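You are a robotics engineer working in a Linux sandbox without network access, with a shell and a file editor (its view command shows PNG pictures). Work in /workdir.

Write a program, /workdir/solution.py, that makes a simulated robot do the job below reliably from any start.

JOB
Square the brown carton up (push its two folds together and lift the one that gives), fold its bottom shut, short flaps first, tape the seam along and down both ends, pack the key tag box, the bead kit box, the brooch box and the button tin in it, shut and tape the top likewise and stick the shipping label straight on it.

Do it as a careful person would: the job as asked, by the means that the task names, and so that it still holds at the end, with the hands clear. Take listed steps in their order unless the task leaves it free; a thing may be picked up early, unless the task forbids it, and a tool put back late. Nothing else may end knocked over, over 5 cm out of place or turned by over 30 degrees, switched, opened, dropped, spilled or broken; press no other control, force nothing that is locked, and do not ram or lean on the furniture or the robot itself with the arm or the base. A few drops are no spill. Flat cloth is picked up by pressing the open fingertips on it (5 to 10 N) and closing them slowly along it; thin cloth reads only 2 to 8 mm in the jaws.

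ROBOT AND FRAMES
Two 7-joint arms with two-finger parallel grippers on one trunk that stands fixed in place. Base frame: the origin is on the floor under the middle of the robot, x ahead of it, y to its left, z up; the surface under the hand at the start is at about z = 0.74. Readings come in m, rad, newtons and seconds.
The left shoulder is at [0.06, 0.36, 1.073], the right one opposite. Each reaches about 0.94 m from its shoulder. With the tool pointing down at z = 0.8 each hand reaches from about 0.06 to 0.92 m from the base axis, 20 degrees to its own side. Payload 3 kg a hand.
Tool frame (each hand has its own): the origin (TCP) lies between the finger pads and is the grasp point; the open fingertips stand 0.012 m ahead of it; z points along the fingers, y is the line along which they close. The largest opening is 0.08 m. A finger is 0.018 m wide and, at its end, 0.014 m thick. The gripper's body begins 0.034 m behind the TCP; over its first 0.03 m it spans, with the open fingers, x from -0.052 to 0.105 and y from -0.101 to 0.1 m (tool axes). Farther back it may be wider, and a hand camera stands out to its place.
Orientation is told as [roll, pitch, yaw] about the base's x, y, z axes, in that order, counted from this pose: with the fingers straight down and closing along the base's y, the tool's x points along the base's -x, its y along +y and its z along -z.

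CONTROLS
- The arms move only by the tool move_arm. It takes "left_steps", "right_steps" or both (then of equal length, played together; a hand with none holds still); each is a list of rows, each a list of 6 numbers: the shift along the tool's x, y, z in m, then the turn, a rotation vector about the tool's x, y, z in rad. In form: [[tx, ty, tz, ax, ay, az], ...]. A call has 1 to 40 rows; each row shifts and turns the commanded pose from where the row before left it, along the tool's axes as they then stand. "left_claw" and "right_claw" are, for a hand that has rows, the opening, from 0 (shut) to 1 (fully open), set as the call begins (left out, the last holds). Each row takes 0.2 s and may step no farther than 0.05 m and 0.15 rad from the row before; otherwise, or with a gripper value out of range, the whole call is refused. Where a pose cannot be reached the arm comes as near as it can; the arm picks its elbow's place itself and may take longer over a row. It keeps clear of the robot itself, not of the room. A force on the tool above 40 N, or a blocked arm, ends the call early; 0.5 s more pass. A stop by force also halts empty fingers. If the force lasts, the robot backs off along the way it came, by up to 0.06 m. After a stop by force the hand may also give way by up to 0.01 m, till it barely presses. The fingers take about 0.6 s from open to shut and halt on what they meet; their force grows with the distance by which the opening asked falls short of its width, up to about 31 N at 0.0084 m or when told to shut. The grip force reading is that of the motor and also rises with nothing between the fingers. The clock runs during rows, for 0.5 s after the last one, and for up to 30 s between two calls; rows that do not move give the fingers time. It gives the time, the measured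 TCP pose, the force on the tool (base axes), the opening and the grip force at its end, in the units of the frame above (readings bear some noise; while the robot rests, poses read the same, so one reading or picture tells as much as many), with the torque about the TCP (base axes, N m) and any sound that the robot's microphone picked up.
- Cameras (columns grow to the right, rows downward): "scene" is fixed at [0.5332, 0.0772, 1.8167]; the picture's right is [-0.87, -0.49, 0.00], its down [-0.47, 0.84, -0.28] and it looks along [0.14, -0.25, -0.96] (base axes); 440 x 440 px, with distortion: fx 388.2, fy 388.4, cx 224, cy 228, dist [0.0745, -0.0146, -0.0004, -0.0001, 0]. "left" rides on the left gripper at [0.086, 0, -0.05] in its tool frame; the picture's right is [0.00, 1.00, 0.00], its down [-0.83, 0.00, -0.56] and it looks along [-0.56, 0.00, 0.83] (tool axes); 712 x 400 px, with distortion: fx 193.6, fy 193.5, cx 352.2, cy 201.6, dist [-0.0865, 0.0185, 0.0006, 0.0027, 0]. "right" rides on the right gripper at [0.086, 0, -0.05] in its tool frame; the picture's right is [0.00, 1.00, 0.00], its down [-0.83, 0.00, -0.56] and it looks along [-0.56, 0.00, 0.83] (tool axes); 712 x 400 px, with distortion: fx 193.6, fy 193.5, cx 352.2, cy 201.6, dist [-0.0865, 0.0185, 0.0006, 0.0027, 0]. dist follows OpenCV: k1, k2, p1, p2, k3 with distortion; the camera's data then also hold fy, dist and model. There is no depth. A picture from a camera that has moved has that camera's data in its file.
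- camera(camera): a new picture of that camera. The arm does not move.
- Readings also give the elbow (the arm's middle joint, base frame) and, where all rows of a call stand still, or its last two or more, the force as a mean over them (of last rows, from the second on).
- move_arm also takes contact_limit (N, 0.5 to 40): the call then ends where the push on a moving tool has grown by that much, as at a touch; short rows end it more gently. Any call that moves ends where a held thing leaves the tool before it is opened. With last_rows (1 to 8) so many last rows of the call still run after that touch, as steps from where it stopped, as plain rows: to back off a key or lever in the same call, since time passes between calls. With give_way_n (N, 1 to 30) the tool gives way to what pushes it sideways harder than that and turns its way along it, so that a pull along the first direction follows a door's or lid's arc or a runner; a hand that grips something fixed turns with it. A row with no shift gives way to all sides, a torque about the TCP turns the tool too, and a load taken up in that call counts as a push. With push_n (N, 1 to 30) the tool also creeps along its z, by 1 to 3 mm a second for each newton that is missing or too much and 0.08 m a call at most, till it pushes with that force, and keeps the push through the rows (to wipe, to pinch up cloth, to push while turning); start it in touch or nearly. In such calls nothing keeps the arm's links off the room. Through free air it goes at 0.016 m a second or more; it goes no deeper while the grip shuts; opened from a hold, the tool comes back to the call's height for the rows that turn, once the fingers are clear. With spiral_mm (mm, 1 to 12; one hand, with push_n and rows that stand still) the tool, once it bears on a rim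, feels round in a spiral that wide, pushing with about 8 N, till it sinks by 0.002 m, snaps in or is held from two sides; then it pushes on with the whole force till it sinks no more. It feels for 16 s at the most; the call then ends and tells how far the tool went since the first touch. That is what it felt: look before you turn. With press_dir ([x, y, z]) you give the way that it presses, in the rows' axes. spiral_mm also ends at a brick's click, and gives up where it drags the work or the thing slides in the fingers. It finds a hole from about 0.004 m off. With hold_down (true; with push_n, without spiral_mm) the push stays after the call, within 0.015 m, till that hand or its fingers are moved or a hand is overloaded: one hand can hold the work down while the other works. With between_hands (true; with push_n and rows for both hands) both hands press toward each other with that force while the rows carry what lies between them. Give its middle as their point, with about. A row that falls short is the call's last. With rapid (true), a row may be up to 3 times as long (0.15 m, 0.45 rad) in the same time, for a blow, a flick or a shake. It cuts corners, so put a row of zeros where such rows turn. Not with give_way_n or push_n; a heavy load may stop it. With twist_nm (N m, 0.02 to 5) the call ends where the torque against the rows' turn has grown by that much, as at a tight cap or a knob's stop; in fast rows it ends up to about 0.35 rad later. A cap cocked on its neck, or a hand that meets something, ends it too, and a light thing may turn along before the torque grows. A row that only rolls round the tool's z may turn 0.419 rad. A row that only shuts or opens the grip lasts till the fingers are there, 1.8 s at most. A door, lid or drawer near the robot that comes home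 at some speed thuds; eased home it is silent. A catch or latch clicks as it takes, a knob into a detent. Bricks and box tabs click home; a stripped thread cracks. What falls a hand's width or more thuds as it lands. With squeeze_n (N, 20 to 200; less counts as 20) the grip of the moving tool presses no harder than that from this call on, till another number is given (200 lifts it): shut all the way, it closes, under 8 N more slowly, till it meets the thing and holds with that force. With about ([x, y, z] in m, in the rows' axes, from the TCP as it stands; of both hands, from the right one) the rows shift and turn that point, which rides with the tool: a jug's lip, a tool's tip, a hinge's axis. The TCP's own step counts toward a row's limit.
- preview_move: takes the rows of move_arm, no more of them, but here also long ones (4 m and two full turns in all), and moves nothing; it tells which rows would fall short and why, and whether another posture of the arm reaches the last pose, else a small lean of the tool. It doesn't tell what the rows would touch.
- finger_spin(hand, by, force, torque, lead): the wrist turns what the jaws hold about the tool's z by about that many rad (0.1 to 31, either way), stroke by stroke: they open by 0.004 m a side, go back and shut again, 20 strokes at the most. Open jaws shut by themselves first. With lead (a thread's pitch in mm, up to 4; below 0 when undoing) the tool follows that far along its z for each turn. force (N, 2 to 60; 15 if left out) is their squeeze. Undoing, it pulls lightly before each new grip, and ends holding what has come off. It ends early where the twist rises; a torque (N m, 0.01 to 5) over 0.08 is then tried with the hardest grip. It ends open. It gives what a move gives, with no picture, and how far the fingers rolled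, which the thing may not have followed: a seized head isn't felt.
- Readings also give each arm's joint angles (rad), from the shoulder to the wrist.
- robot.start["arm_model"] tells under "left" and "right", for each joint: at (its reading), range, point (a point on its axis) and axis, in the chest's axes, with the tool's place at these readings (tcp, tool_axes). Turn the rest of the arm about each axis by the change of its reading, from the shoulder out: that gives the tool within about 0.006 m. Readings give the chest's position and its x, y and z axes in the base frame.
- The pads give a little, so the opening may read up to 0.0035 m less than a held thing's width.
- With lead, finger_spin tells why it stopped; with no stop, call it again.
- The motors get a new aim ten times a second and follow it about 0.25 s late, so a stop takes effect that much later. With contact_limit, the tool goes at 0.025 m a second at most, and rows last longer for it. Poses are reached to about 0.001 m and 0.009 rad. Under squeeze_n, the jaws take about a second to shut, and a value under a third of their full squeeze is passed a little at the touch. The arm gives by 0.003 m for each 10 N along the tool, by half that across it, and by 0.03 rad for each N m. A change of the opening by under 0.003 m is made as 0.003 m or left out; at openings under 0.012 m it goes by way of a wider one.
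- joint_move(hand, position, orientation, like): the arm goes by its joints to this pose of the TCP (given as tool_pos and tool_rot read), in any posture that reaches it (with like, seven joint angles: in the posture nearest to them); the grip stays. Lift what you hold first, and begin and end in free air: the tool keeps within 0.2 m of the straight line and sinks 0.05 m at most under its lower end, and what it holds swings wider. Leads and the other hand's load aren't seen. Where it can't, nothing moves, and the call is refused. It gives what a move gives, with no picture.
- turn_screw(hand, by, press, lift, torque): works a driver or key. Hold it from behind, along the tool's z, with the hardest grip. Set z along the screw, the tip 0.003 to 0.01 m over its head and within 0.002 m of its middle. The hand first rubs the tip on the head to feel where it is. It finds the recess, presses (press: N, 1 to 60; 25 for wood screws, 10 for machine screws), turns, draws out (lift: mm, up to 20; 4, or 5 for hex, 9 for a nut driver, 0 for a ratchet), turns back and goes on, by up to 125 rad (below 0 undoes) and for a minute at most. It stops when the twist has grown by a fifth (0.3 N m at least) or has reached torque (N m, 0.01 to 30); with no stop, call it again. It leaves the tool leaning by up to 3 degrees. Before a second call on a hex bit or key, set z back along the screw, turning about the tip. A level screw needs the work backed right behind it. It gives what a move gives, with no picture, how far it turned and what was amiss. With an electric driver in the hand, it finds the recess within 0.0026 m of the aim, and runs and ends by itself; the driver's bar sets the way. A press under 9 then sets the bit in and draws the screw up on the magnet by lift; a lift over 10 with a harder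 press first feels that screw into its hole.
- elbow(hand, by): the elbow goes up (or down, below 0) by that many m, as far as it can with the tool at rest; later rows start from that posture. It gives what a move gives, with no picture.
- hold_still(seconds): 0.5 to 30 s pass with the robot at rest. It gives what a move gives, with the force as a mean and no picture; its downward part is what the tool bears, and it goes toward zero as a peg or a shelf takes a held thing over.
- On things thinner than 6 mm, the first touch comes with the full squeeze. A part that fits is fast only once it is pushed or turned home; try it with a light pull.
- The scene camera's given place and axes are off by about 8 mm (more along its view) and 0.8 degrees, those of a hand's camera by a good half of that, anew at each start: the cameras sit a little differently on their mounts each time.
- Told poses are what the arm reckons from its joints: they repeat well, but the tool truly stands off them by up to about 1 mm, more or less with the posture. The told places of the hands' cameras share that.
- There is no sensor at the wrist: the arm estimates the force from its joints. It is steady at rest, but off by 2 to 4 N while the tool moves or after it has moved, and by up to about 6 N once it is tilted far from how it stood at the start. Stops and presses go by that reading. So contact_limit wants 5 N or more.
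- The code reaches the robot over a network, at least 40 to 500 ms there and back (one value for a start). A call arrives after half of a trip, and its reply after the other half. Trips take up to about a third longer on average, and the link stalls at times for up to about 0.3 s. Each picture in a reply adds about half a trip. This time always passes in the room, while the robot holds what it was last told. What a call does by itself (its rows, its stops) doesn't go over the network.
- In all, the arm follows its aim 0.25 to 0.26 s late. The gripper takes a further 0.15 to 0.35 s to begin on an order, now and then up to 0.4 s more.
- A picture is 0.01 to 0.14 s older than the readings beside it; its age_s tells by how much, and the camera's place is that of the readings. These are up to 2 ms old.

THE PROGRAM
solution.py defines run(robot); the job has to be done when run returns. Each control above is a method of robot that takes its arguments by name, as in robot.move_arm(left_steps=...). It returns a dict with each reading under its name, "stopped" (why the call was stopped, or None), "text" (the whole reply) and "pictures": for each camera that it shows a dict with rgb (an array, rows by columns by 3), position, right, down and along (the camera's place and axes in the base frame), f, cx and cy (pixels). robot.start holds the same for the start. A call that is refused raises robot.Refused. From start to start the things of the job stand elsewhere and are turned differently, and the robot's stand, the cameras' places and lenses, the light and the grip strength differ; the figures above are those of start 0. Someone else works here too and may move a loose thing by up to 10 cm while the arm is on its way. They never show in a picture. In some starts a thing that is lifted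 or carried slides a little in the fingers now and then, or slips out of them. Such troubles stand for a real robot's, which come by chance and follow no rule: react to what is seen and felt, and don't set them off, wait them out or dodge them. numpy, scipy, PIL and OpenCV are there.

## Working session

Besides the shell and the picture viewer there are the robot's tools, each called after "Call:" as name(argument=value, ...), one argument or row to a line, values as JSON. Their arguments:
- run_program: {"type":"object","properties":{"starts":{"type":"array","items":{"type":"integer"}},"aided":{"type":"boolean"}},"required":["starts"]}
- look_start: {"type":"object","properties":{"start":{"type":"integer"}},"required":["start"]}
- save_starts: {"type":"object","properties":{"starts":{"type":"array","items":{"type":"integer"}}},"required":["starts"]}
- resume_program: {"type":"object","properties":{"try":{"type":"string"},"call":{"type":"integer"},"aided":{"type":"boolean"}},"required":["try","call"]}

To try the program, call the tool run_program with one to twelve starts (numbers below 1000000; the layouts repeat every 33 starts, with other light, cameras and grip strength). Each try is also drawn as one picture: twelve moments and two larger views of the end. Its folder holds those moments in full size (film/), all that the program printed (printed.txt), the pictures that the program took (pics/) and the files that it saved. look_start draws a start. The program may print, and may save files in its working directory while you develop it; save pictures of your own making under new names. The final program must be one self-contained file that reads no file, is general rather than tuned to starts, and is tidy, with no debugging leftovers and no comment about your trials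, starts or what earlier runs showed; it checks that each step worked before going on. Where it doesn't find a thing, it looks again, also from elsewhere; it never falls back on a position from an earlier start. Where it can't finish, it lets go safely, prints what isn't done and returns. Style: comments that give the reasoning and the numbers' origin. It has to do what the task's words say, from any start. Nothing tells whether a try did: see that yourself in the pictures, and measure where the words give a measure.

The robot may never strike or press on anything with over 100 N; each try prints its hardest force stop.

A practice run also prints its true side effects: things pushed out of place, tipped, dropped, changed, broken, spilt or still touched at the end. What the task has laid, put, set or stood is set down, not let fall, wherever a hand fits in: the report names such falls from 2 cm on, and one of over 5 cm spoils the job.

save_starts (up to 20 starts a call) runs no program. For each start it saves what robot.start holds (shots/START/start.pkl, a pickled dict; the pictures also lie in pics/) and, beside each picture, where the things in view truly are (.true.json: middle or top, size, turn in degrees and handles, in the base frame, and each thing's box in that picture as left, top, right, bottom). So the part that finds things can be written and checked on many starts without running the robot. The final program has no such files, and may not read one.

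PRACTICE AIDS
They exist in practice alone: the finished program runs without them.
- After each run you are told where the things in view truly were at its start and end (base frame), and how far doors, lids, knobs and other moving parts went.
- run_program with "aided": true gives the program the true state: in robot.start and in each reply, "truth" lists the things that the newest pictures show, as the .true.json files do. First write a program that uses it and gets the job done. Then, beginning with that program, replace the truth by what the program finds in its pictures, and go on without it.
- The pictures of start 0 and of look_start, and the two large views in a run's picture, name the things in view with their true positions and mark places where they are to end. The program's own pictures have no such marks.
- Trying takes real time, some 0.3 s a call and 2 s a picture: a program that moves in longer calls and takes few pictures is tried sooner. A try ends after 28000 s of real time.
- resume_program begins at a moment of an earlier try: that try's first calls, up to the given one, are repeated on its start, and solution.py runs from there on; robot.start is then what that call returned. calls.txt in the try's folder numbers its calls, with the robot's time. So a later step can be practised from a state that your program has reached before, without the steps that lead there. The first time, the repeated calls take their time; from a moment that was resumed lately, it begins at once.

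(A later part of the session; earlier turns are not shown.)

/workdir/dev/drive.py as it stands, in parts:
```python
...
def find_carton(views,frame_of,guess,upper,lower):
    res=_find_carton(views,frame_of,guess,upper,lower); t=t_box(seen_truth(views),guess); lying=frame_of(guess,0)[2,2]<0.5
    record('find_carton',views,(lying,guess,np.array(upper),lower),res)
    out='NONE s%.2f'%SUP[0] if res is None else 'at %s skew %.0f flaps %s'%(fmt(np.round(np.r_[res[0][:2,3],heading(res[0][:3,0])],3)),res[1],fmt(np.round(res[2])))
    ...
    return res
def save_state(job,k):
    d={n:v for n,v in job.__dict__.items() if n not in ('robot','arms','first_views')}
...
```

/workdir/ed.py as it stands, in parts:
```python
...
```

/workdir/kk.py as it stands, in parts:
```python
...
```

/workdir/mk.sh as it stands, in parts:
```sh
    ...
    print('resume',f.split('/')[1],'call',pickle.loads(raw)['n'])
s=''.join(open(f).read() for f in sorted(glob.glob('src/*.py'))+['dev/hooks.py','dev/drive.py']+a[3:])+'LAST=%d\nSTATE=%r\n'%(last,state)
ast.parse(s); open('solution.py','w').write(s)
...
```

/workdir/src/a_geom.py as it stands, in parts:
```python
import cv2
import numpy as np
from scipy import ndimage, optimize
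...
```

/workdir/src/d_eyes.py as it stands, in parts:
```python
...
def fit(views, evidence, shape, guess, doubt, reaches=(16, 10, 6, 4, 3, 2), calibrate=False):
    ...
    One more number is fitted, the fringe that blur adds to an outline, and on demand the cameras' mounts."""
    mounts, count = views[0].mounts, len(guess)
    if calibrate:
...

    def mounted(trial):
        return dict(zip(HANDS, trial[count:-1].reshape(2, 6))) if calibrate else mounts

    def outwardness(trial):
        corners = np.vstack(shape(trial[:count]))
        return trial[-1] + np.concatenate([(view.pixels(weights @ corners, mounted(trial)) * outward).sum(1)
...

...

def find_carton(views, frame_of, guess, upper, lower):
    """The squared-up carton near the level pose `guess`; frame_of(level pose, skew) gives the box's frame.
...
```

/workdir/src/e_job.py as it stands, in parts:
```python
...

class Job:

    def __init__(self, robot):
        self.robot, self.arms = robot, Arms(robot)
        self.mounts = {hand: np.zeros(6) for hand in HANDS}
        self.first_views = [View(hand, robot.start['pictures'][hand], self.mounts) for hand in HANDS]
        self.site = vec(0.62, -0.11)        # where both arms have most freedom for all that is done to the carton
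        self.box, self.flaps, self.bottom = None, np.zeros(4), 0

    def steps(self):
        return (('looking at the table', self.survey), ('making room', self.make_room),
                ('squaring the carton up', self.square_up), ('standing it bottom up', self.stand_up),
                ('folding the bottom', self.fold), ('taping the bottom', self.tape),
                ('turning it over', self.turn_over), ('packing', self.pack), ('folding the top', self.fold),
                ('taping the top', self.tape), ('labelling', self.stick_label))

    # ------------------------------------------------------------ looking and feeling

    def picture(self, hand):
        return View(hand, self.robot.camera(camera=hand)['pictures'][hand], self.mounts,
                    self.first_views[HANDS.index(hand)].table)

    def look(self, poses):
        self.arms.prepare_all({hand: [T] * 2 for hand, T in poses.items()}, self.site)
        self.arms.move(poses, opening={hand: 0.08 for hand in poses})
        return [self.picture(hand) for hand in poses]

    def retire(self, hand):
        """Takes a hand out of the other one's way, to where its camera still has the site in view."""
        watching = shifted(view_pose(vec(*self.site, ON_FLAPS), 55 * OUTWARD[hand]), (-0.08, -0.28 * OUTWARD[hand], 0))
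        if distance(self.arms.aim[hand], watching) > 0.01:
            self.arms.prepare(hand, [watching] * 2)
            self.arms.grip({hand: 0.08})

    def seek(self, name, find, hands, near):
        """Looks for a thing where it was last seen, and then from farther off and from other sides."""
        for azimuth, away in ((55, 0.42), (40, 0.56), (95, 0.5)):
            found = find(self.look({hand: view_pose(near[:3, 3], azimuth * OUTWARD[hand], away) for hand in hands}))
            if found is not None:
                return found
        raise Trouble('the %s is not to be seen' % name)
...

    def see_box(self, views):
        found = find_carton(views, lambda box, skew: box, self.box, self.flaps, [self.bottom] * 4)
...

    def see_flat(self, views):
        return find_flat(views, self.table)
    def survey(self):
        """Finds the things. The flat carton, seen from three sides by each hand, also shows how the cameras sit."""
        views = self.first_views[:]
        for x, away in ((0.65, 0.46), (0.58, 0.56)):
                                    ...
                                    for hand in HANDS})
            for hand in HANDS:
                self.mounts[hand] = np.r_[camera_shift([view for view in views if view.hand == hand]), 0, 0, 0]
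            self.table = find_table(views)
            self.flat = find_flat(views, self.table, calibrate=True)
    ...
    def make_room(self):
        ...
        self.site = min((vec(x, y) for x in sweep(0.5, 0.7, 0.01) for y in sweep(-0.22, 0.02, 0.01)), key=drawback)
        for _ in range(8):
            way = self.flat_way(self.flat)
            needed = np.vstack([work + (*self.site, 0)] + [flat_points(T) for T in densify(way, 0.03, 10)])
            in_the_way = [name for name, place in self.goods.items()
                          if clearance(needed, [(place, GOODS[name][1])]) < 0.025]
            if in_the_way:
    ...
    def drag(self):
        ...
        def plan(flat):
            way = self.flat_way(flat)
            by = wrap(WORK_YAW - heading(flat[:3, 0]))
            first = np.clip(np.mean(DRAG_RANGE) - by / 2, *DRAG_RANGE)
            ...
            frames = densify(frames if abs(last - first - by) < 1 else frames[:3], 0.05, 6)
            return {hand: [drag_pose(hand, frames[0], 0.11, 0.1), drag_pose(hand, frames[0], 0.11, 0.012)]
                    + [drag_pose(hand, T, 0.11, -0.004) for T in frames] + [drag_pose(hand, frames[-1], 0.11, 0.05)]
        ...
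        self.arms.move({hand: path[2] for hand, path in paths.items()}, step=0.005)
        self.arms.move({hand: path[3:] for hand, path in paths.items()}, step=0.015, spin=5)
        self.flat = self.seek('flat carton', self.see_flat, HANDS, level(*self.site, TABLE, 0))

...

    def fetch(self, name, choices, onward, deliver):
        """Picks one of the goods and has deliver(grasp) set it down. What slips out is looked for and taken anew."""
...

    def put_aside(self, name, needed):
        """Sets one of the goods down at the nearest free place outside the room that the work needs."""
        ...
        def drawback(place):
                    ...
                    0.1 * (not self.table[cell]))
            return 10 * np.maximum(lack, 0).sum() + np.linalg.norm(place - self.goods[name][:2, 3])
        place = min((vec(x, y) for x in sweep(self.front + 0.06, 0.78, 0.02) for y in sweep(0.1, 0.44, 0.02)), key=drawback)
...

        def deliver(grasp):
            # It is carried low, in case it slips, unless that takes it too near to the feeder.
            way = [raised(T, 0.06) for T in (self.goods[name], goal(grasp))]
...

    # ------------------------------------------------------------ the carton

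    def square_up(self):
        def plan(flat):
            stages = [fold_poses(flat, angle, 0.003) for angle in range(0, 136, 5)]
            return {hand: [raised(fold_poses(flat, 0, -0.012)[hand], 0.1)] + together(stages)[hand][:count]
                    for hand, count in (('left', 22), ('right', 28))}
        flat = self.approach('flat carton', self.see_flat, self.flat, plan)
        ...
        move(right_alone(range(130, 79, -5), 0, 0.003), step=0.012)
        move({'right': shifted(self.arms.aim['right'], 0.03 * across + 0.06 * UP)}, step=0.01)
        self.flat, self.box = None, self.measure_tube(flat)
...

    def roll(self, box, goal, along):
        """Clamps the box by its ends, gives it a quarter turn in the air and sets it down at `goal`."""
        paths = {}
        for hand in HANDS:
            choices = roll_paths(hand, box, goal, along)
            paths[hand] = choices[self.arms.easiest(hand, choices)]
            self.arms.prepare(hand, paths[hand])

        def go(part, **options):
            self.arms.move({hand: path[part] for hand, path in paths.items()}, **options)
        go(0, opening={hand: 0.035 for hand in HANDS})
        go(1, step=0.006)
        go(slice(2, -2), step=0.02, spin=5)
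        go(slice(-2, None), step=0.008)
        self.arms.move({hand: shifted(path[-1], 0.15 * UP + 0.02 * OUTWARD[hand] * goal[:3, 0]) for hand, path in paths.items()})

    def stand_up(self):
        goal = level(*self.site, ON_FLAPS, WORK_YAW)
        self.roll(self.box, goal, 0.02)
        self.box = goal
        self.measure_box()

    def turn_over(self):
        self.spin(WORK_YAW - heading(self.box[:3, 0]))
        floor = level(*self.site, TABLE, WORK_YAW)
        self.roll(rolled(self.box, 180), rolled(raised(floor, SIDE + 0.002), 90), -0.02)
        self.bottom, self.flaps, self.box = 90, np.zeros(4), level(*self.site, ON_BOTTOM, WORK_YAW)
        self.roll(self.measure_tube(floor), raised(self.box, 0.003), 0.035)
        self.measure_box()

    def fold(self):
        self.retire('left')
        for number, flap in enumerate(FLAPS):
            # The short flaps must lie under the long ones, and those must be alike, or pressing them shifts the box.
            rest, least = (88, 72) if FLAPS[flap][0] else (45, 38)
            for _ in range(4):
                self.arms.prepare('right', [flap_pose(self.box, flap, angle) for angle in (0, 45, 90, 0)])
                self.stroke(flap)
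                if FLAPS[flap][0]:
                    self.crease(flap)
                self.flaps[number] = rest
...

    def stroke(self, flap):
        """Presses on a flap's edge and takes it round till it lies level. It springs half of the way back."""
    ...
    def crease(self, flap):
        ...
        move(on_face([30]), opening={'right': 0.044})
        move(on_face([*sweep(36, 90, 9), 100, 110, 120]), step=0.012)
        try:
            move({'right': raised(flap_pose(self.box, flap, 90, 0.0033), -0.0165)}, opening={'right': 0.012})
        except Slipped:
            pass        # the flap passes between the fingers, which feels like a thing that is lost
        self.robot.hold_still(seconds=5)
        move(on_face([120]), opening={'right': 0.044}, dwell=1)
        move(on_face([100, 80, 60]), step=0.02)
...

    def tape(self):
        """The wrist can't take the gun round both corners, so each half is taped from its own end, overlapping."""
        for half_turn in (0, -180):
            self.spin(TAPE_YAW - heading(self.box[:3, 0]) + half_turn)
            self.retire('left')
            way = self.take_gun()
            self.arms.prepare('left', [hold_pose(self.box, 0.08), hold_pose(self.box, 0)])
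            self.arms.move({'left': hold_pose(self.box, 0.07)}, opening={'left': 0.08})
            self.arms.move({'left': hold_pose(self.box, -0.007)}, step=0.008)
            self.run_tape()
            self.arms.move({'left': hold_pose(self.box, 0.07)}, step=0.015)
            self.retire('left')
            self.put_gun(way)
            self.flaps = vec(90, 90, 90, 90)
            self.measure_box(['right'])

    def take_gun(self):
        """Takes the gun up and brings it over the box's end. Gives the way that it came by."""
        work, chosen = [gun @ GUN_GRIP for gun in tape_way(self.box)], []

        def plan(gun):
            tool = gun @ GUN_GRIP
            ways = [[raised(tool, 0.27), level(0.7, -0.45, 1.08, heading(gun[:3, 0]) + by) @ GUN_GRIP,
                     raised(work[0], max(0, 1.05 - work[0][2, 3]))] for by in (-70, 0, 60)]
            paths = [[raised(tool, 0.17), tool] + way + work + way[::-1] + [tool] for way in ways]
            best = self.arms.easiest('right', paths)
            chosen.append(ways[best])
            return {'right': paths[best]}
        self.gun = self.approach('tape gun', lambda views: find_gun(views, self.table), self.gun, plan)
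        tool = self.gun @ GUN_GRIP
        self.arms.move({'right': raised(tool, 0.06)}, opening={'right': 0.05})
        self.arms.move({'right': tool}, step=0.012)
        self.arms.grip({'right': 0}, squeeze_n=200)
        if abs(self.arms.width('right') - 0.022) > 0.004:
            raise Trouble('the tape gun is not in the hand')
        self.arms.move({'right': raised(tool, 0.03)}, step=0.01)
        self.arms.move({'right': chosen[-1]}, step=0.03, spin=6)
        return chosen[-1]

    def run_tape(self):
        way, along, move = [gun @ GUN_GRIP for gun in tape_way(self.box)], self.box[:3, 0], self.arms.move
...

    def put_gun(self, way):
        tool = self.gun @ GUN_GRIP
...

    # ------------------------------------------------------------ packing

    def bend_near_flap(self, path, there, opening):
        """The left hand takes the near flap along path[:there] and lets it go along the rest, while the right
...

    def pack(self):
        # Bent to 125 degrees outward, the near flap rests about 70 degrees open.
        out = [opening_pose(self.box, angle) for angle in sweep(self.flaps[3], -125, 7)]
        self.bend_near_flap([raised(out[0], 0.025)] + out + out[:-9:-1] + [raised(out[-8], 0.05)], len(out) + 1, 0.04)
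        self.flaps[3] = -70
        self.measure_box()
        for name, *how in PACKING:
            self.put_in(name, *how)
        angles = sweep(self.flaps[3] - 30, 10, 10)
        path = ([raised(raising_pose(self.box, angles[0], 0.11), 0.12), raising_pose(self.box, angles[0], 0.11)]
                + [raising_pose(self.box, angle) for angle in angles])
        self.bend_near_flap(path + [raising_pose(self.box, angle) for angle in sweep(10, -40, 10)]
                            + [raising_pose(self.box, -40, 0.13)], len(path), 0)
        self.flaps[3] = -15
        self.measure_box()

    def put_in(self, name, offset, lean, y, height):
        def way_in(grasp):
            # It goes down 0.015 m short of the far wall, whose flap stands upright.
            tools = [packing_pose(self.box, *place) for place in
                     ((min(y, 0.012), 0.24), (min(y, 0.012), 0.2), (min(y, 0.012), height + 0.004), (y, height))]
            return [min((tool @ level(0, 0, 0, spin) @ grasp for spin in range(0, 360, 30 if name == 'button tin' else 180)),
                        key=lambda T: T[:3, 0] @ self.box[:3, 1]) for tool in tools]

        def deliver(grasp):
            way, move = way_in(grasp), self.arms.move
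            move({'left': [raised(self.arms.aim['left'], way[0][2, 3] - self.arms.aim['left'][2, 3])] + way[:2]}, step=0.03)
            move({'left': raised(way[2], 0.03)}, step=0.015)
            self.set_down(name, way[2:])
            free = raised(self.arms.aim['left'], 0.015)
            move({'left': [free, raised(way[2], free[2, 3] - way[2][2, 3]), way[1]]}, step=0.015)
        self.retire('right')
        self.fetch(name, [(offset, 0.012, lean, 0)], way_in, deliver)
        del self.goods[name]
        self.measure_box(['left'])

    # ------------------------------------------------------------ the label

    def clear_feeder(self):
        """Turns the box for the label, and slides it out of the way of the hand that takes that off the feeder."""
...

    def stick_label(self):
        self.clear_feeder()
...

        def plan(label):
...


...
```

```bash
cd /workdir && python3 - <<'EOF'
exec(open('/workdir/ed.py').read())
# ---- eyes
between('d','def find_carton(',None,'''def find_carton(views, frame_of, guess, uppers, lower):
    """The squared-up carton near the level pose `guess`; frame_of(level pose, skew) gives the box's frame, and
    `uppers` are the ways in which the upper flaps may stand. Gives level pose, skew and the flaps' angles, or None."""
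    def shape(numbers):
        return carton_shape(frame_of(level(*numbers[:2], guess[2, 3], numbers[2]), numbers[3]), numbers[3],
                            numbers[4:], lower)
    evidence, doubt = [view.toward('brown') for view in views], (0.03, 0.03, 15, 8, 5, 5, 5, 5)
    firsts = [np.r_[guess[:2, 3], heading(guess[:3, 0]), 0, upper] for upper in uppers]
    numbers, support = max((fit(views, evidence, shape, first, doubt) for first in firsts), key=lambda result: result[1])
    if support < 0.4:
        shifts = [(x, y, 0, 0, 0, 0, 0, 0) for x in sweep(-0.1, 0.1, 0.05) for y in sweep(-0.1, 0.1, 0.05)]
        numbers, support = best_fit(views, evidence, shape, [first + shift for first in firsts for shift in shifts], doubt)
    return (level(*numbers[:2], guess[2, 3], numbers[2]), numbers[3], numbers[4:]) if support >= 0.3 else None


def taped(view, box, end):
    """Whether tape lies on both sides of that half of the seam and runs down that end. It is less blue than the card."""
    line = [(end * x, TOP) for x in sweep(0, 0.1, 0.01)] + [(end * END, TOP - z) for z in sweep(0.01, 0.035, 0.005)]
    points = at(box, [[(x, y, z) for x, z in line] for y in (-0.008, 0.008, -0.05, 0.05)])
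    blue = view.read(view.tint[..., 1], view.pixels(points))
    return np.mean(blue[:2] < blue[2:] - 0.15) > 0.85


def in_box(view, box, name):
    """Whether a view from above shows the colour of one of the goods within the box's rim, on 3 square centimetres."""
    x, y = np.meshgrid(sweep(-0.1, 0.1, 0.001), sweep(-0.07, 0.07, 0.001))
    layer = view.read(view.shows(GOODS[name][0]), view.pixels(at(box, np.dstack([x, y, 0 * x + HGT / 2]))))
    return ndimage.binary_opening(layer > 0.5, iterations=1).sum() > 150


def on_feeder(view, label):
    """Whether the label is still in its place. The bare feeder is half as bright as the table, the paper is brighter."""
    points = [[(x, y, 0) for x in sweep(-0.02, 0.05, 0.005)] for y in sweep(-0.03, 0.03, 0.005)]
    return np.nanmedian(view.read(view.light, view.pixels(at(label, points)))) > 0.8


def find_stuck_label(views, goal):
    """The label on the box. Paper and print are bluer than card and tape."""
    card, paper = TINTS['brown'][1], TINTS['white'][1]
    return located(views, [np.clip((view.tint[..., 1] - card) / (paper - card), 0, 1) for view in views],
                   lambda frame: [block(frame, 0, (*LABEL, 0.0002))], goal[2, 3], [(*goal[:2, 3], heading(goal[:3, 0]))], 0.5)
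''')
# ---- job
between('e','class Job:','    # ------------------------------------------------------------ looking and feeling','''class Job:
    """The steps of the job. Each goes on from the state that it finds, so that it can be tried again."""

    def __init__(self, robot):
        self.robot, self.arms = robot, Arms(robot)
        self.mounts = {hand: np.zeros(6) for hand in HANDS}
        self.views = {hand: View(hand, robot.start['pictures'][hand], self.mounts) for hand in HANDS}      # the newest
        self.site = vec(0.62, -0.11)        # where both arms have most freedom for all that is done to the carton
        self.box, self.bottom = None, 0     # its frame, and how far the lower flaps are folded in
        self.flaps, self.expected = np.zeros(4), []     # the upper flaps' angles as last seen, and as they may be now
        self.gun_astray, self.gun_way = None, None      # where it has fallen, and its way back while it is held

    def steps(self):
        return (('looking at the table', self.survey), ('making room', self.make_room),
                ('squaring the carton up', self.square_up), ('standing it bottom up', self.stand_up),
                ('folding the bottom', self.fold), ('taping the bottom', self.tape),
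                ('turning it over', self.turn_over), ('packing', self.pack), ('folding the top', self.fold),
                ('taping the top', self.tape), ('labelling', self.stick_label))

    def attempt(self, name, step):
        """Tries a step till it works, six times at the most. Gives whether it did."""
        for again in range(6):
            try:
                if again and self.box is not None:
                    self.measure_box()
                step()
                return True
            except Trouble as trouble:
                print('Trouble in %s: %s' % (name, trouble))
                self.let_go()
        return False

    def let_go(self):
        """Puts down what the hands hold, and draws them back from what they touch."""
        arms = self.arms
        with suppress(Trouble):
            if self.gun_way is not None and arms.width('right') > 0.015:
                arms.move({'right': raised(arms.measured('right'), 0.08)}, step=0.01)
                self.put_gun()
            elif arms.now['left_gripper_force'] > 10 and arms.width('left') > 0.03:
                self.set_down([raised(arms.aim['left'], TABLE + 0.015 - arms.aim['left'][2, 3])])
        self.gun_way = None
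        for hand in HANDS:
            if arms.aim[hand][2, 3] < SAFE_HEIGHT - 0.01:
                with suppress(Trouble):
                    arms.grip({hand: arms.width(hand) + 0.014})
                with suppress(Trouble):
                    back = backed(arms.aim[hand], 0.03)
                    arms.move({hand: [back, raised(back, 0.06)]}, step=0.01)

''')
sub('e','''        return View(hand, self.robot.camera(camera=hand)['pictures'][hand], self.mounts,
                    self.first_views[HANDS.index(hand)].table)
''','''        picture = self.robot.camera(camera=hand)['pictures'][hand]
        self.views[hand] = View(hand, picture, self.mounts, self.views[hand].table)
        return self.views[hand]
''')
sub('e','views = self.first_views[:]','views = list(self.views.values())')
between('e','    def seek(','    def approach(','''    def seek(self, name, find, hands, near, round_by=0.):
        """Looks for a thing where it was last seen, and then from farther off and from other sides."""
        for azimuths, away in (((-55, 55 + round_by), 0.42), ((-40, 40), 0.56), ((-95, 95), 0.5)):
            found = find(self.look({hand: view_pose(near[:3, 3], azimuths[HANDS.index(hand)], away) for hand in hands}))
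            if found is not None:
                return found
        raise Trouble('the %s is not to be seen' % name)

''')
between('e','    def see_box(','    def see_flat(','''    def expect(self, flaps, angle):
        """Notes the angle at which those upper flaps are to rest after what is about to be done."""
        self.expected = [np.where([flap in flaps for flap in FLAPS], angle, self.flaps)]

    def see_box(self, views):
        def on_its_side(floor, skew):
            return rolled(raised(floor, CARD / 2 + (SIDE - CARD / 2) * cosd(skew)), 90)
        if self.box[2, 2] < 0.5:
            found = find_carton(views, on_its_side, level(*self.box[:2, 3], TABLE, heading(self.box[:3, 0])),
                                [np.zeros(4)], [self.bottom] * 4)
            if found is None:
                return None
            if abs(found[1]) > 20:
                raise Trouble('the carton does not stay square')
            self.box = on_its_side(found[0], 0)
        else:
            found = find_carton(views, lambda box, skew: box, self.box, self.expected + [self.flaps], [self.bottom] * 4)
            if found is None:
                return None
            self.box, self.flaps, self.expected = found[0], found[2], []
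        return self.box

    def measure_box(self, hands=HANDS):
        """The box is light and yields a little to every touch. A hand that is not named looks on from where it is.
        The right hand goes round with the box, to keep its end in view."""
        def find(views):
            return self.see_box(views + [self.picture(hand) for hand in HANDS if hand not in hands])
        round_by = np.clip(heading(self.box[:3, 0]) - WORK_YAW, 0, 35)
        return self.seek('carton', find, hands, raised(self.box, 0.02), round_by)

''')
sub('e','''        for _ in range(8):
            way = self.flat_way(self.flat)''','''        for _ in range(10):
            way = self.flat_way(self.flat)''')
sub('e','''if clearance(needed, [(place, GOODS[name][1])]) < 0.025]''','''if clearance(needed, [(place, GOODS[name][1])]) < 0.02]''')
between('e','''            by = wrap(WORK_YAW - heading(flat[:3, 0]))''','''            return {hand: [drag_pose(hand, frames[0], 0.11, 0.1)''','''            yaw = heading(flat[:3, 0])
            by = wrap(WORK_YAW - yaw)
            first = np.clip(np.mean(DRAG_RANGE) - by / 2, *DRAG_RANGE)
            last = np.clip(first + by, *DRAG_RANGE)
            # Where the left hand would have to stretch, both go toward it, as far as they stay on the carton.
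            stretch = (SHOULDER['left'] - at(level(*flat[:3, 3], first), (-0.11, 0, 0))) * (1, 1, 0)
            room = np.maximum(vec(0.165, 0.105, 0) - 0.11 * np.abs(turn(UP, first - yaw)[:, 0]), 0)
            aside = np.clip(max(0, np.linalg.norm(stretch) - 0.7) * unit(stretch) @ flat[:3, :3], -room, room)
            frames = [level(*(T[:3, 3] + turn(UP, yaw + now - first) @ aside), now)
                      for T, now in zip(way, (first, first, last, last))]
            frames = densify(frames if abs(last - first - by) < 1 else frames[:3], 0.05, 6)
''')
sub('e','''        self.arms.move({hand: path[3:] for hand, path in paths.items()}, step=0.015, spin=5)
''','''        self.flat = level(*self.site, TABLE, WORK_YAW)
        self.arms.move({hand: path[3:] for hand, path in paths.items()}, step=0.015, spin=5)
''')
sub('e',"self.flat = self.seek('flat carton', self.see_flat, HANDS, level(*self.site, TABLE, 0))","self.flat = self.seek('flat carton', self.see_flat, HANDS, self.flat)")
between('e','    def fetch(','    def put_aside(','')
sub('e','''            return 10 * np.maximum(lack, 0).sum() + np.linalg.norm(place - self.goods[name][:2, 3])''','''            return 30 * np.maximum(lack, 0).sum() + np.linalg.norm(place - self.goods[name][:2, 3])''')
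between('e','''        def deliver(grasp):
            # It is carried low''','''    # ------------------------------------------------------------ the carton''','''        grasp = self.pick(name, None, lambda grasp: [raised(goal(grasp) @ grasp, 0.06), goal(grasp) @ grasp])
        # It is carried low, in case it slips, unless that takes it too near to the feeder.
        way = [raised(T, 0.06) for T in (self.goods[name], goal(grasp))]
        if min(clearance(np.vstack([block(T, 0, half), at(T @ grasp, hand_points(0.08))]), others)
               for T in densify(way)) < 0.015:
            way = [raised(T, 0.05) for T in way]
        self.arms.move({'left': [T @ grasp for T in way] + [raised(goal(grasp) @ grasp, 0.012)]}, step=0.03)
        self.set_down([raised(goal(grasp) @ grasp, -0.003)])
        self.goods[name] = goal(grasp)
        self.arms.move({'left': raised(self.arms.aim['left'], 0.06)}, step=0.02)

    def set_down(self, path):
        self.arms.move({'left': path}, step=0.003, contact_limit=6)
        self.arms.grip({'left': self.arms.width('left') + 0.014})

''')
sub('e','''    def square_up(self):
''','''    def square_up(self):
        if self.flat is None:
            return

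''')
between('e','''        move({'right': shifted(self.arms.aim['right'], 0.03 * across''','    def roll(','''        self.flat, self.box = None, rolled(raised(flat, SIDE), 90)
        move({'right': shifted(self.arms.aim['right'], 0.03 * across + 0.06 * UP)}, step=0.01)
        self.measure_box()

''')
between('e','    def roll(','    def stroke(','''    def roll(self, box, goal, along):
        """Clamps the box by its ends, gives it a quarter turn in the air and sets it down at `goal`."""
        paths = {}
        for hand in HANDS:
            choices = roll_paths(hand, box, goal, along)
            paths[hand] = choices[self.arms.easiest(hand, choices)]
        self.arms.prepare_all(paths, self.site)

        def go(part, **options):
            self.arms.move({hand: path[part] for hand, path in paths.items()}, **options)
        go(0, opening={hand: 0.035 for hand in HANDS})
        go(1, step=0.006)
        go(slice(2, -2), step=0.02, spin=5)
        go(slice(-2, None), step=0.008)
        self.arms.move({hand: shifted(path[-1], 0.15 * UP + 0.02 * OUTWARD[hand] * goal[:3, 0])
                        for hand, path in paths.items()})

    def stand_up(self):
        if self.box[2, 2] < 0.5:
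            goal = level(*self.site, ON_FLAPS, WORK_YAW)
            self.roll(self.box, goal, 0.02)
            self.box = goal
            self.measure_box()

    def turn_over(self):
        if not self.bottom:
            self.spin(WORK_YAW - heading(self.box[:3, 0]))
            goal = rolled(level(*self.site, TABLE + SIDE, WORK_YAW), 90)
            self.roll(rolled(self.box, 180), raised(goal, 0.002), -0.02)
            self.box, self.bottom, self.flaps = goal, 90, np.zeros(4)
            self.measure_box()
        if self.box[2, 2] < 0.5:
            goal = level(*self.site, ON_BOTTOM, WORK_YAW)
            self.roll(self.box, raised(goal, 0.003), 0.035)
            self.box = goal
            self.measure_box()

    def fold(self):
        self.retire('left')
        for number, flap in enumerate(FLAPS):
            # The short flaps must lie under the long ones, and those must be alike, or pressing them shifts the box.
            rest, least = (88, 72) if FLAPS[flap][0] else (45, 36)
            for tries in count():
                if self.flaps[number] >= least:
                    break
                if tries == 3:
                    raise Trouble('the %s flap does not stay down' % flap)
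                self.arms.prepare('right', [flap_pose(self.box, flap, angle) for angle in (0, 45, 90, 0)])
                self.expect([flap], 45)
                self.stroke(flap)
                if FLAPS[flap][0]:
                    self.crease(flap)
                    self.flaps[number] = rest       # it lies within the box's outline now
                    self.expect([flap], 0)
                self.measure_box(['right'])

''')
sub('e','''        move(on_face([*sweep(36, 90, 9), 100, 110, 120]), step=0.012)
''','''        move(on_face([*sweep(36, 90, 9), 100, 110, 120]), step=0.012)
        if self.arms.force('right')[2] > 20:
            raise Trouble('a finger has come down on the rim')
''')
sub('e','''        try:
            move({'right': raised(flap_pose(self.box, flap, 90, 0.0033), -0.0165)}, opening={'right': 0.012})
        except Slipped:
            pass        # the flap passes between the fingers, which feels like a thing that is lost
''','''        with suppress(Slipped):     # the flap passes between the fingers, which feels like a thing that is lost
            move({'right': raised(flap_pose(self.box, flap, 90, 0.0033), -0.0165)}, opening={'right': 0.012})
''')
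sub('e','''            for hand in HANDS:
                self.arms.prepare(hand, both(way[:1], 0.04, 0.1)[hand] + both(way, 0)[hand])
''','''            self.arms.prepare_all({hand: both(way[:1], 0.04, 0.1)[hand] + both(way, 0)[hand] for hand in HANDS}, self.site)
''')
between('e','    def tape(self):','    def run_tape(','''    def tape(self):
        """The wrist can't take the gun round both corners, so each half is taped from its own end, overlapping."""
        if self.gun_astray is not None:
            self.take_gun(lambda gun: [[raised(T, 0.22) @ GUN_GRIP for T in (gun, self.gun)]])
            self.put_gun()
        for tries in count():
            bare = [hand for hand in HANDS if not taped(self.views[hand], self.box, OUTWARD[hand])]
            if not bare:
                return
            if tries == 3:
                raise Trouble('the tape does not hold')
            self.spin(TAPE_YAW - heading(self.box[:3, 0]) - 180 * ('right' not in bare))
            self.arms.prepare('right', [raised(self.gun, 0.17) @ GUN_GRIP, self.gun @ GUN_GRIP])
            self.arms.prepare('left', [hold_pose(self.box, 0.08), hold_pose(self.box, 0)])
            self.arms.move({'left': hold_pose(self.box, 0.07)}, opening={'left': 0.08})
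            self.arms.move({'left': hold_pose(self.box, -0.007)}, step=0.008)
            self.take_gun(self.ways_to_tape)
            self.expect(FLAPS, 90)
            self.run_tape()
            self.put_gun()
            self.arms.move({'left': hold_pose(self.box, 0.07)}, step=0.015)
            self.retire('left')
            self.measure_box(['right'])

    def ways_to_tape(self, gun):
        """The gun is lifted, swung round over free table and tipped on its edge on the way to the box."""
        work = tape_way(self.box)
        ways = [[raised(gun, 0.27), level(0.7, -0.45, 1.08, heading(gun[:3, 0]) + by),
                 raised(work[0], max(0, 1.05 - (work[0] @ GUN_GRIP)[2, 3]))] for by in (-70, 0, 60)]
        return [[T @ GUN_GRIP for T in way + work + way[::-1]] for way in ways]

    def take_gun(self, ways):
        """Takes the gun up and goes the first part, up to three poses, of the easiest of ways(gun)."""
        chosen = []

        def plan(gun):
            tool = gun @ GUN_GRIP
            paths = [[raised(tool, 0.17), tool] + way + [self.gun @ GUN_GRIP] for way in ways(gun)]
            chosen[:] = paths[self.arms.easiest('right', paths)]
            return {'right': chosen}
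        gun = self.approach('tape gun', lambda views: find_gun(views, self.table),
                            self.gun if self.gun_astray is None else self.gun_astray, plan)
        if self.gun_astray is None and distance(gun, self.gun) > 0.02:
            self.gun = gun      # someone has given it another place
        tool, way = gun @ GUN_GRIP, chosen[2:-1]
        self.arms.move({'right': raised(tool, 0.06)}, opening={'right': 0.05})
        self.arms.move({'right': tool}, step=0.012)
        self.gun_astray = gun
        self.arms.grip({'right': 0}, squeeze_n=200)
        if abs(self.arms.width('right') - 0.022) > 0.004:
            raise Trouble('the tape gun is not in the hand')
        self.gun_way = way[-3:] if len(way) > 3 else way[-1:]
        self.arms.move({'right': raised(tool, 0.03)}, step=0.01)
        self.arms.move({'right': way[:3]}, step=0.03, spin=6)

''')
between('e','    def put_gun(','    # ------------------------------------------------------------ packing','''    def put_gun(self):
        tool = self.gun @ GUN_GRIP
        self.arms.move({'right': self.gun_way}, step=0.03, spin=6)
        self.arms.move({'right': raised(tool, 0.015)}, step=0.02)
        self.arms.move({'right': raised(tool, -0.002)}, step=0.004, contact_limit=8)
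        self.arms.grip({'right': 0.05})
        self.gun_astray = self.gun_way = None
        self.arms.move({'right': raised(tool, 0.15)}, step=0.02)

''')
between('e','    def pack(self):','    # ------------------------------------------------------------ the label','''    def pack(self):
        if self.goods and self.flaps[3] > -55:
            # Bent to 125 degrees outward, the near flap rests about 70 degrees open.
            out = [opening_pose(self.box, angle) for angle in sweep(self.flaps[3], -125, 7)]
            back = [opening_pose(self.box, angle) for angle in sweep(-125, -75, 7)]
            self.expect(['near'], -72)
            self.bend_near_flap([raised(out[0], 0.025)] + out, back + [raised(back[-1], 0.05)], 0.04)
            if self.flaps[3] > -55:
                raise Trouble('the near flap does not stay open')
        if self.goods:
            self.look_into_box()
        for name, *how in PACKING:
            if name in self.goods:
                self.put_in(name, *how)
                self.look_into_box()
                if name in self.goods:
                    raise Trouble('the %s is not in the box' % name)
        if self.flaps[3] < -35:
            angles = sweep(self.flaps[3] - 30, 10, 10)
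            under = raising_pose(self.box, angles[0], 0.11)
            self.expect(['near'], -17)
            self.bend_near_flap([raised(under, 0.12), under] + [raising_pose(self.box, angle) for angle in angles],
                                [raising_pose(self.box, angle) for angle in sweep(10, -40, 10)]
                                + [raising_pose(self.box, -40, 0.13)], 0)
            if self.flaps[3] < -35:
                raise Trouble('the near flap does not stay up')

    def look_into_box(self):
        """Strikes off the goods that lie in the box."""
        self.retire('right')
        views = self.look({'left': view_pose(self.box[:3, 3], -55, 0.3, 0)}) + [self.picture('right')]
        if self.see_box(views) is None:
            raise Trouble('the carton is not in its place')
        self.goods = {name: place for name, place in self.goods.items() if not in_box(views[0], self.box, name)}

    def put_in(self, name, offset, lean, y, height):
        def way_in(grasp):
            # It goes down 0.015 m short of the far wall, whose flap stands upright, and on till it touches.
            short = min(y, 0.012)
            tools = [packing_pose(self.box, *place) for place in
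                     ((short, 0.24), (short, 0.2), (short, height + 0.004), (y, height), (y, 0.016))]
            spins = range(0, 360, 30 if name == 'button tin' else 180)
            return [min((tool @ level(0, 0, 0, spin) @ grasp for spin in spins), key=lambda T: T[:3, 0] @ self.box[:3, 1])
                    for tool in tools]
        way, move = way_in(self.pick(name, [(offset, 0.012, lean, 0)], way_in)), self.arms.move
        move({'left': [raised(self.arms.aim['left'], way[0][2, 3] - self.arms.aim['left'][2, 3])] + way[:2]}, step=0.03)
        move({'left': raised(way[2], 0.03)}, step=0.015)
        self.set_down(way[2:])
        free = raised(self.arms.aim['left'], 0.015)
        move({'left': [free, raised(way[2], free[2, 3] - way[2][2, 3]), way[1]]}, step=0.015)

''')
between('e','    def bend_near_flap(','    def pack(','''    def bend_near_flap(self, there, back, opening):
        """The left hand takes the near flap along one path and lets it go along the other, while the right
        hand holds the box by pressing on the right flap's edge."""
        move, brace = self.arms.move, [brace_pose(self.box, height) for height in (0.03, 0.004)]
        self.retire('left')
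        self.arms.prepare('right', brace)
        move({'right': brace}, opening={'right': 0.07}, step=0.02)
        self.feel('right', -UP, 20, 0.0004, 0.022)
        self.arms.prepare('left', there + back)
        move({'left': there[0]}, opening={'left': opening}, step=0.03)
        move({'left': there[1:]}, step=0.007, dwell=25)
        move({'left': back}, step=0.015)
        self.retire('left')
        move({'right': brace_pose(self.box, 0.04)}, step=0.015)
        self.measure_box()

''')
between('e','    def stick_label(',None,'''    def stick_label(self):
        if self.label is not None:
            self.clear_feeder()
            self.lay_label()
        self.retire('left')
        self.measure_box(['right'])
        goal = self.box @ LABEL_GOAL
        label = find_stuck_label(list(self.views.values()), goal)
        self.retire('right')
        if label is None or distance(label, goal) > 0.02 or angle_between(label, goal) > 6:
            raise Trouble('the label does not lie straight on the box')

    def lay_label(self):
        goal, avoid, chosen = self.box @ LABEL_GOAL, [(self.box, (END, SIDE, TOP))], []

        def plan(label):
            paths = [peel_path(label, slant) + lay_path(goal, slant) for slant in SLANTS]
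            best = self.arms.easiest('left', paths, avoid, enough=0.3)
            chosen.append(SLANTS[best])
            return {'left': paths[best]}
        self.retire('right')
        self.label = self.approach('label', lambda views: find_label(views, self.table), self.label, plan, avoid)
        move, peel, lay = self.arms.move, peel_path(self.label, chosen[-1]), lay_path(goal, chosen[-1])
        move({'left': peel[:2]}, opening={'left': 0.05}, step=0.02)
        move({'left': peel[2:4]}, step=0.006)
        self.arms.grip({'left': 0}, squeeze_n=200)
        move({'left': peel[4:]}, step=0.006)
        if on_feeder(self.picture('left'), self.label):
            raise Trouble('the label has stayed on the feeder')
        self.label = None
        move({'left': lay[:2]}, step=0.02)
        move({'left': lay[2:-2]}, step=0.005)
        # The right hand holds the label down while the left one draws its fingers off, and then presses it all on.
        self.arms.prepare('right', [rub_pose(goal, 0.16, 0.06), rub_pose(goal, 0.04, 0)], hand_boxes(lay[-3:]))
        move({'right': rub_pose(goal, 0.16, 0.06)}, opening={'right': 0.04})
        move({'right': [rub_pose(goal, 0.04, 0.03), rub_pose(goal, 0.04, 0.005)]}, step=0.012)
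        height = 0.005 - self.feel('right', -UP, 7, 0.0004, 0.02)
        self.arms.grip({'left': 0.012})
        move({'left': lay[-2]}, step=0.004)
        move({'left': lay[-1]}, step=0.015)
        self.retire('left')
        presses = [rub_pose(goal, x, z) for x in sweep(0.02, -0.048, 0.018) for z in (0.012, height, height, 0.012)]
        move({'right': [rub_pose(goal, 0.04, 0.012)] + presses}, step=0.006)


def run(robot):
    job = Job(robot)
    steps = job.steps()
    for number, (name, step) in enumerate(steps):
        if not job.attempt(name, step):
            print('Not done: %s.' % ', '.join(name for name, _ in steps[number:]))
            return
    print('The carton is packed, taped and labelled.')
''')
sub('a','import cv2\n','from contextlib import suppress\nfrom itertools import count\n\nimport cv2\n')
sub('d','''    mounts, count = views[0].mounts, len(guess)''','''    mounts, size = views[0].mounts, len(guess)''')
p='/workdir/src/d_eyes.py'; s=open(p).read().replace('trial[count:-1]','trial[size:-1]').replace('[:count]','[:size]'); open(p,'w').write(s)
sub('e','''together(stages)[hand][:count]
                    for hand, count in''','''together(stages)[hand][:number]
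                    for hand, number in''')
EOF
grep -n "count" src/*.py | head -20
```

```text
src/a_geom.py:2:from itertools import count
src/b_arm.py:67:    """What is left of each range, in rad, and of the room round elbow and forearm (0.2 m count as 1 rad): the
src/b_arm.py:95:        # Near a singular posture the joints race or the tool falls behind; both count as lost freedom.
src/d_eyes.py:111:        counts = np.minimum(np.round(lengths / 4), 60).astype(int)
src/d_eyes.py:112:        edge = np.repeat(np.arange(len(begin)), counts)
src/d_eyes.py:113:        share = ((np.arange(len(edge)) - np.repeat(np.cumsum(counts) - counts, counts) + 0.5) / counts[edge])[:, None]
src/d_eyes.py:213:    return parts == np.bincount(parts[mask], minlength=2)[1:].argmax() + 1
src/d_eyes.py:219:    bare = (parts > 0) & (np.bincount(parts.ravel())[parts] * CELL ** 2 > 0.015)
src/e_job.py:411:            for tries in count():
src/e_job.py:488:        for tries in count():
```

```bash
cd /workdir && python3 - <<'EOF'
p='dev/drive.py'; s=open(p).read()
s=s.replace("record('find_carton',views,(lying,guess,np.array(upper),lower),res)","record('find_carton',views,(lying,guess,np.array(upper),lower),res); upper=upper[0]")
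i=s.index('def save_state')
s=s[:i]+'''def logged(fname,text):
    f=globals()[fname]
    def g(view,*a):
        r=f(view,*a); V=view if isinstance(view,list) else [view]; record(fname,V,a,r); log('  CHECK#%d'%P.n,fname,text(view,r,*a)); return r
    globals()[fname]=g
def _t(view,r,box,end):
    line=[(end*x,TOP) for x in sweep(0,0.1,0.01)]+[(end*END,TOP-z) for z in sweep(0.01,0.035,0.005)]
    b=view.read(view.tint[...,1],view.pixels(at(box,[[(x,y,z) for x,z in line] for y in (-0.008,0.008,-0.05,0.05)]))); d=b[:2]-b[2:]
    return '%d %s top %.2f wall %.2f share %.2f'%(end,r,np.median(d[:,:11]),np.median(d[:,11:]),np.mean(d<-0.15))
logged('taped',_t)
def _b(view,r,box,name):
    x,y=np.meshgrid(sweep(-0.1,0.1,0.001),sweep(-0.07,0.07,0.001))
    return '%s %s %d'%(name[:4],r,ndimage.binary_opening(view.read(view.shows(GOODS[name][0]),view.pixels(at(box,np.dstack([x,y,0*x+HGT/2]))))>0.5).sum())
logged('in_box',_b)
logged('on_feeder',lambda view,r,label:'%s %.2f'%(r,np.nanmedian(view.read(view.light,view.pixels(at(label,[[(x,y,0) for x in sweep(-0.02,0.05,0.005)] for y in sweep(-0.03,0.03,0.005)]))))))
logged('find_stuck_label',lambda V,r,goal:'NONE s%.2f'%SUP[0] if r is None else 'off %s %.1f s%.2f'%(fmt(np.round((inv(goal)@r)[:2,3],3)),heading((inv(goal)@r)[:3,0]),SUP[0]))
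def save_state(job,k):
    d={n:v for n,v in job.__dict__.items() if n not in ('robot','arms','views')}
    pickle.dump(dict(job=d,tables=[v.table for v in job.views.values()],aim=job.arms.aim,now={k:v for k,v in job.arms.now.items() if k not in('pictures','truth')},n=P.n,step=k),open('state_%02d.pkl'%k,'wb'))
def run(robot):
    global P
    S=pickle.loads(zlib.decompress(base64.b64decode(STATE))) if STATE else None
    P=Proxy(robot,S['n'] if S else 0)
    if S:
        job=Job.__new__(Job); job.__dict__.update(dict(leaflet=[],expected=[],gun_astray=None,gun_way=None)); job.__dict__.update(S['job']); job.robot=P; P.start=S['now']; job.arms=Arms(P); job.arms.aim=S['aim']; job.arms.fixtures=job.fixtures() if S['step'] else []
        job.views={h:type('V',(),dict(table=t)) for h,t in zip(HANDS,S['tables'])}
        for h in HANDS: job.picture(h)
    else: job=Job(P)
    for k,(name,step) in enumerate(job.steps()):
        if S and k<S['step'] or k>LAST: continue
        save_state(job,k); log('STEP',k,name,'call',P.n,'t%.0f'%job.arms.now['time_s'],'site',job.site)
        def watched():
            try: step()
            except Exception as e:
                log('FAILED',name,repr(e)[:120],' < '.join('%s:%d'%(f.name,f.lineno) for f in traceback.extract_tb(e.__traceback__)[::-1][:5])); P.tell('scene'); FAILS.append(k)
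                if FAILS.count(k)>=GIVE_UP or not isinstance(e,Trouble): raise SystemError(repr(e)[:100])
                raise
        try:
            if not job.attempt(name,watched): log('GAVE UP'); return
        except SystemError as e:
            log('GAVE UP'); print('GAVE UP',name,e); return
        if k==0: log('  mounts',*[np.round(m*(1e3,1e3,1e3,57.3,57.3,57.3),2) for m in job.mounts.values()],'front %.3f'%job.front,*[np.round(np.r_[at(F,(-.15,0,-.2))[:2],h[1]],3) for F,h in job.leaflet])
    save_state(job,min(k,LAST)+1); log('DONE t%.0f'%job.arms.now['time_s'])
FAILS=[]; GIVE_UP=3
def print(*a,**k):
    import builtins
    builtins.print(*([x[:110] if isinstance(x,str) else x for x in a] if 'file' not in k else a),**k)
'''
open(p,'w').write(s)
EOF
cat > tmp/k12.py <<'EOF'
exec(open('/workdir/tmp/k9.py').read().split("if __name__")[0])
import time
class Stop(Exception): pass
class J(Job):
    def __init__(s): s.site=vec(0.62,-0.11); s.goods={}
    def approach(s,name,find,place,plan,avoid=()):
        P=plan(place); s.out=[s.arms.ease(h,p) for h,p in P.items()]; s.loc=[at(inv(place),p[2][:3,3])[:2] for p in P.values()]; raise Stop
for s in range(33):
    T=truth(s); t=T['shipping label']; j=J(); j.label=level(*t['centre'],wrap(t['yaw']+90)); j.leaflet=[]; j.front=0.53 if s==0 else 0.42
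    g=T.get('red tape gun',dict(centre=(0.7,-0.6,0.77),yaw=0)); j.gun=level(*g['centre'],g['yaw']); c=T['brown carton']
    j.flat=level(*c['centre'][:2],TABLE,c['yaw'])@pose((0.075,0,0)); j.arms=Arms.__new__(Arms); j.arms.fixtures=j.fixtures()
    try: j.make_room(); print(s,'no drag')
    except Stop: print(s,j.site,j.flat[:2,3],c['yaw'],np.round(j.out,2),*j.loc)
EOF
python3 tmp/k12.py
```

```text
0 [ 0.63 -0.11] [ 0.673 -0.259] -71.0 [0.66 0.86] [-0.165 -0.042] [ 0.054 -0.026]
1 [ 0.6 -0.1] [ 0.662 -0.182] -68.0 [0.68 0.75] [-0.119 -0.01 ] [ 0.101 -0.   ]
2 [ 0.62 -0.11] [ 0.699 -0.22 ] -60.0 [0.73 0.86] [-0.165 -0.018] [ 0.055 -0.024]
3 [ 0.57 -0.08] [ 0.602 -0.184] -113.0 [0.77 0.66] [-0.1   -0.046] [0.1   0.046]
4 [ 0.54 -0.1 ] [ 0.566 -0.228] -99.0 [0.77 0.74] [-0.105 -0.034] [0.105 0.034]
5 [ 0.61 -0.03] [ 0.688 -0.126] -68.0 [0.79 0.65] [-0.11  -0.005] [0.11  0.005]
6 [ 0.59 -0.11] [ 0.603 -0.286] -79.0 [0.68 0.79] [-0.145 -0.038] [ 0.073 -0.007]Traceback (most recent call last):
  File "/workdir/tmp/k12.py", line 10, in <module>
    g=T.get('red tape gun',dict(centre=(0.7,-0.6,0.77),yaw=0)); j.gun=level(*g['centre'],g['yaw']); c=T['brown carton']
                                                                                                      ~^^^^^^^^^^^^^^^^
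KeyError: 'brown carton'
```

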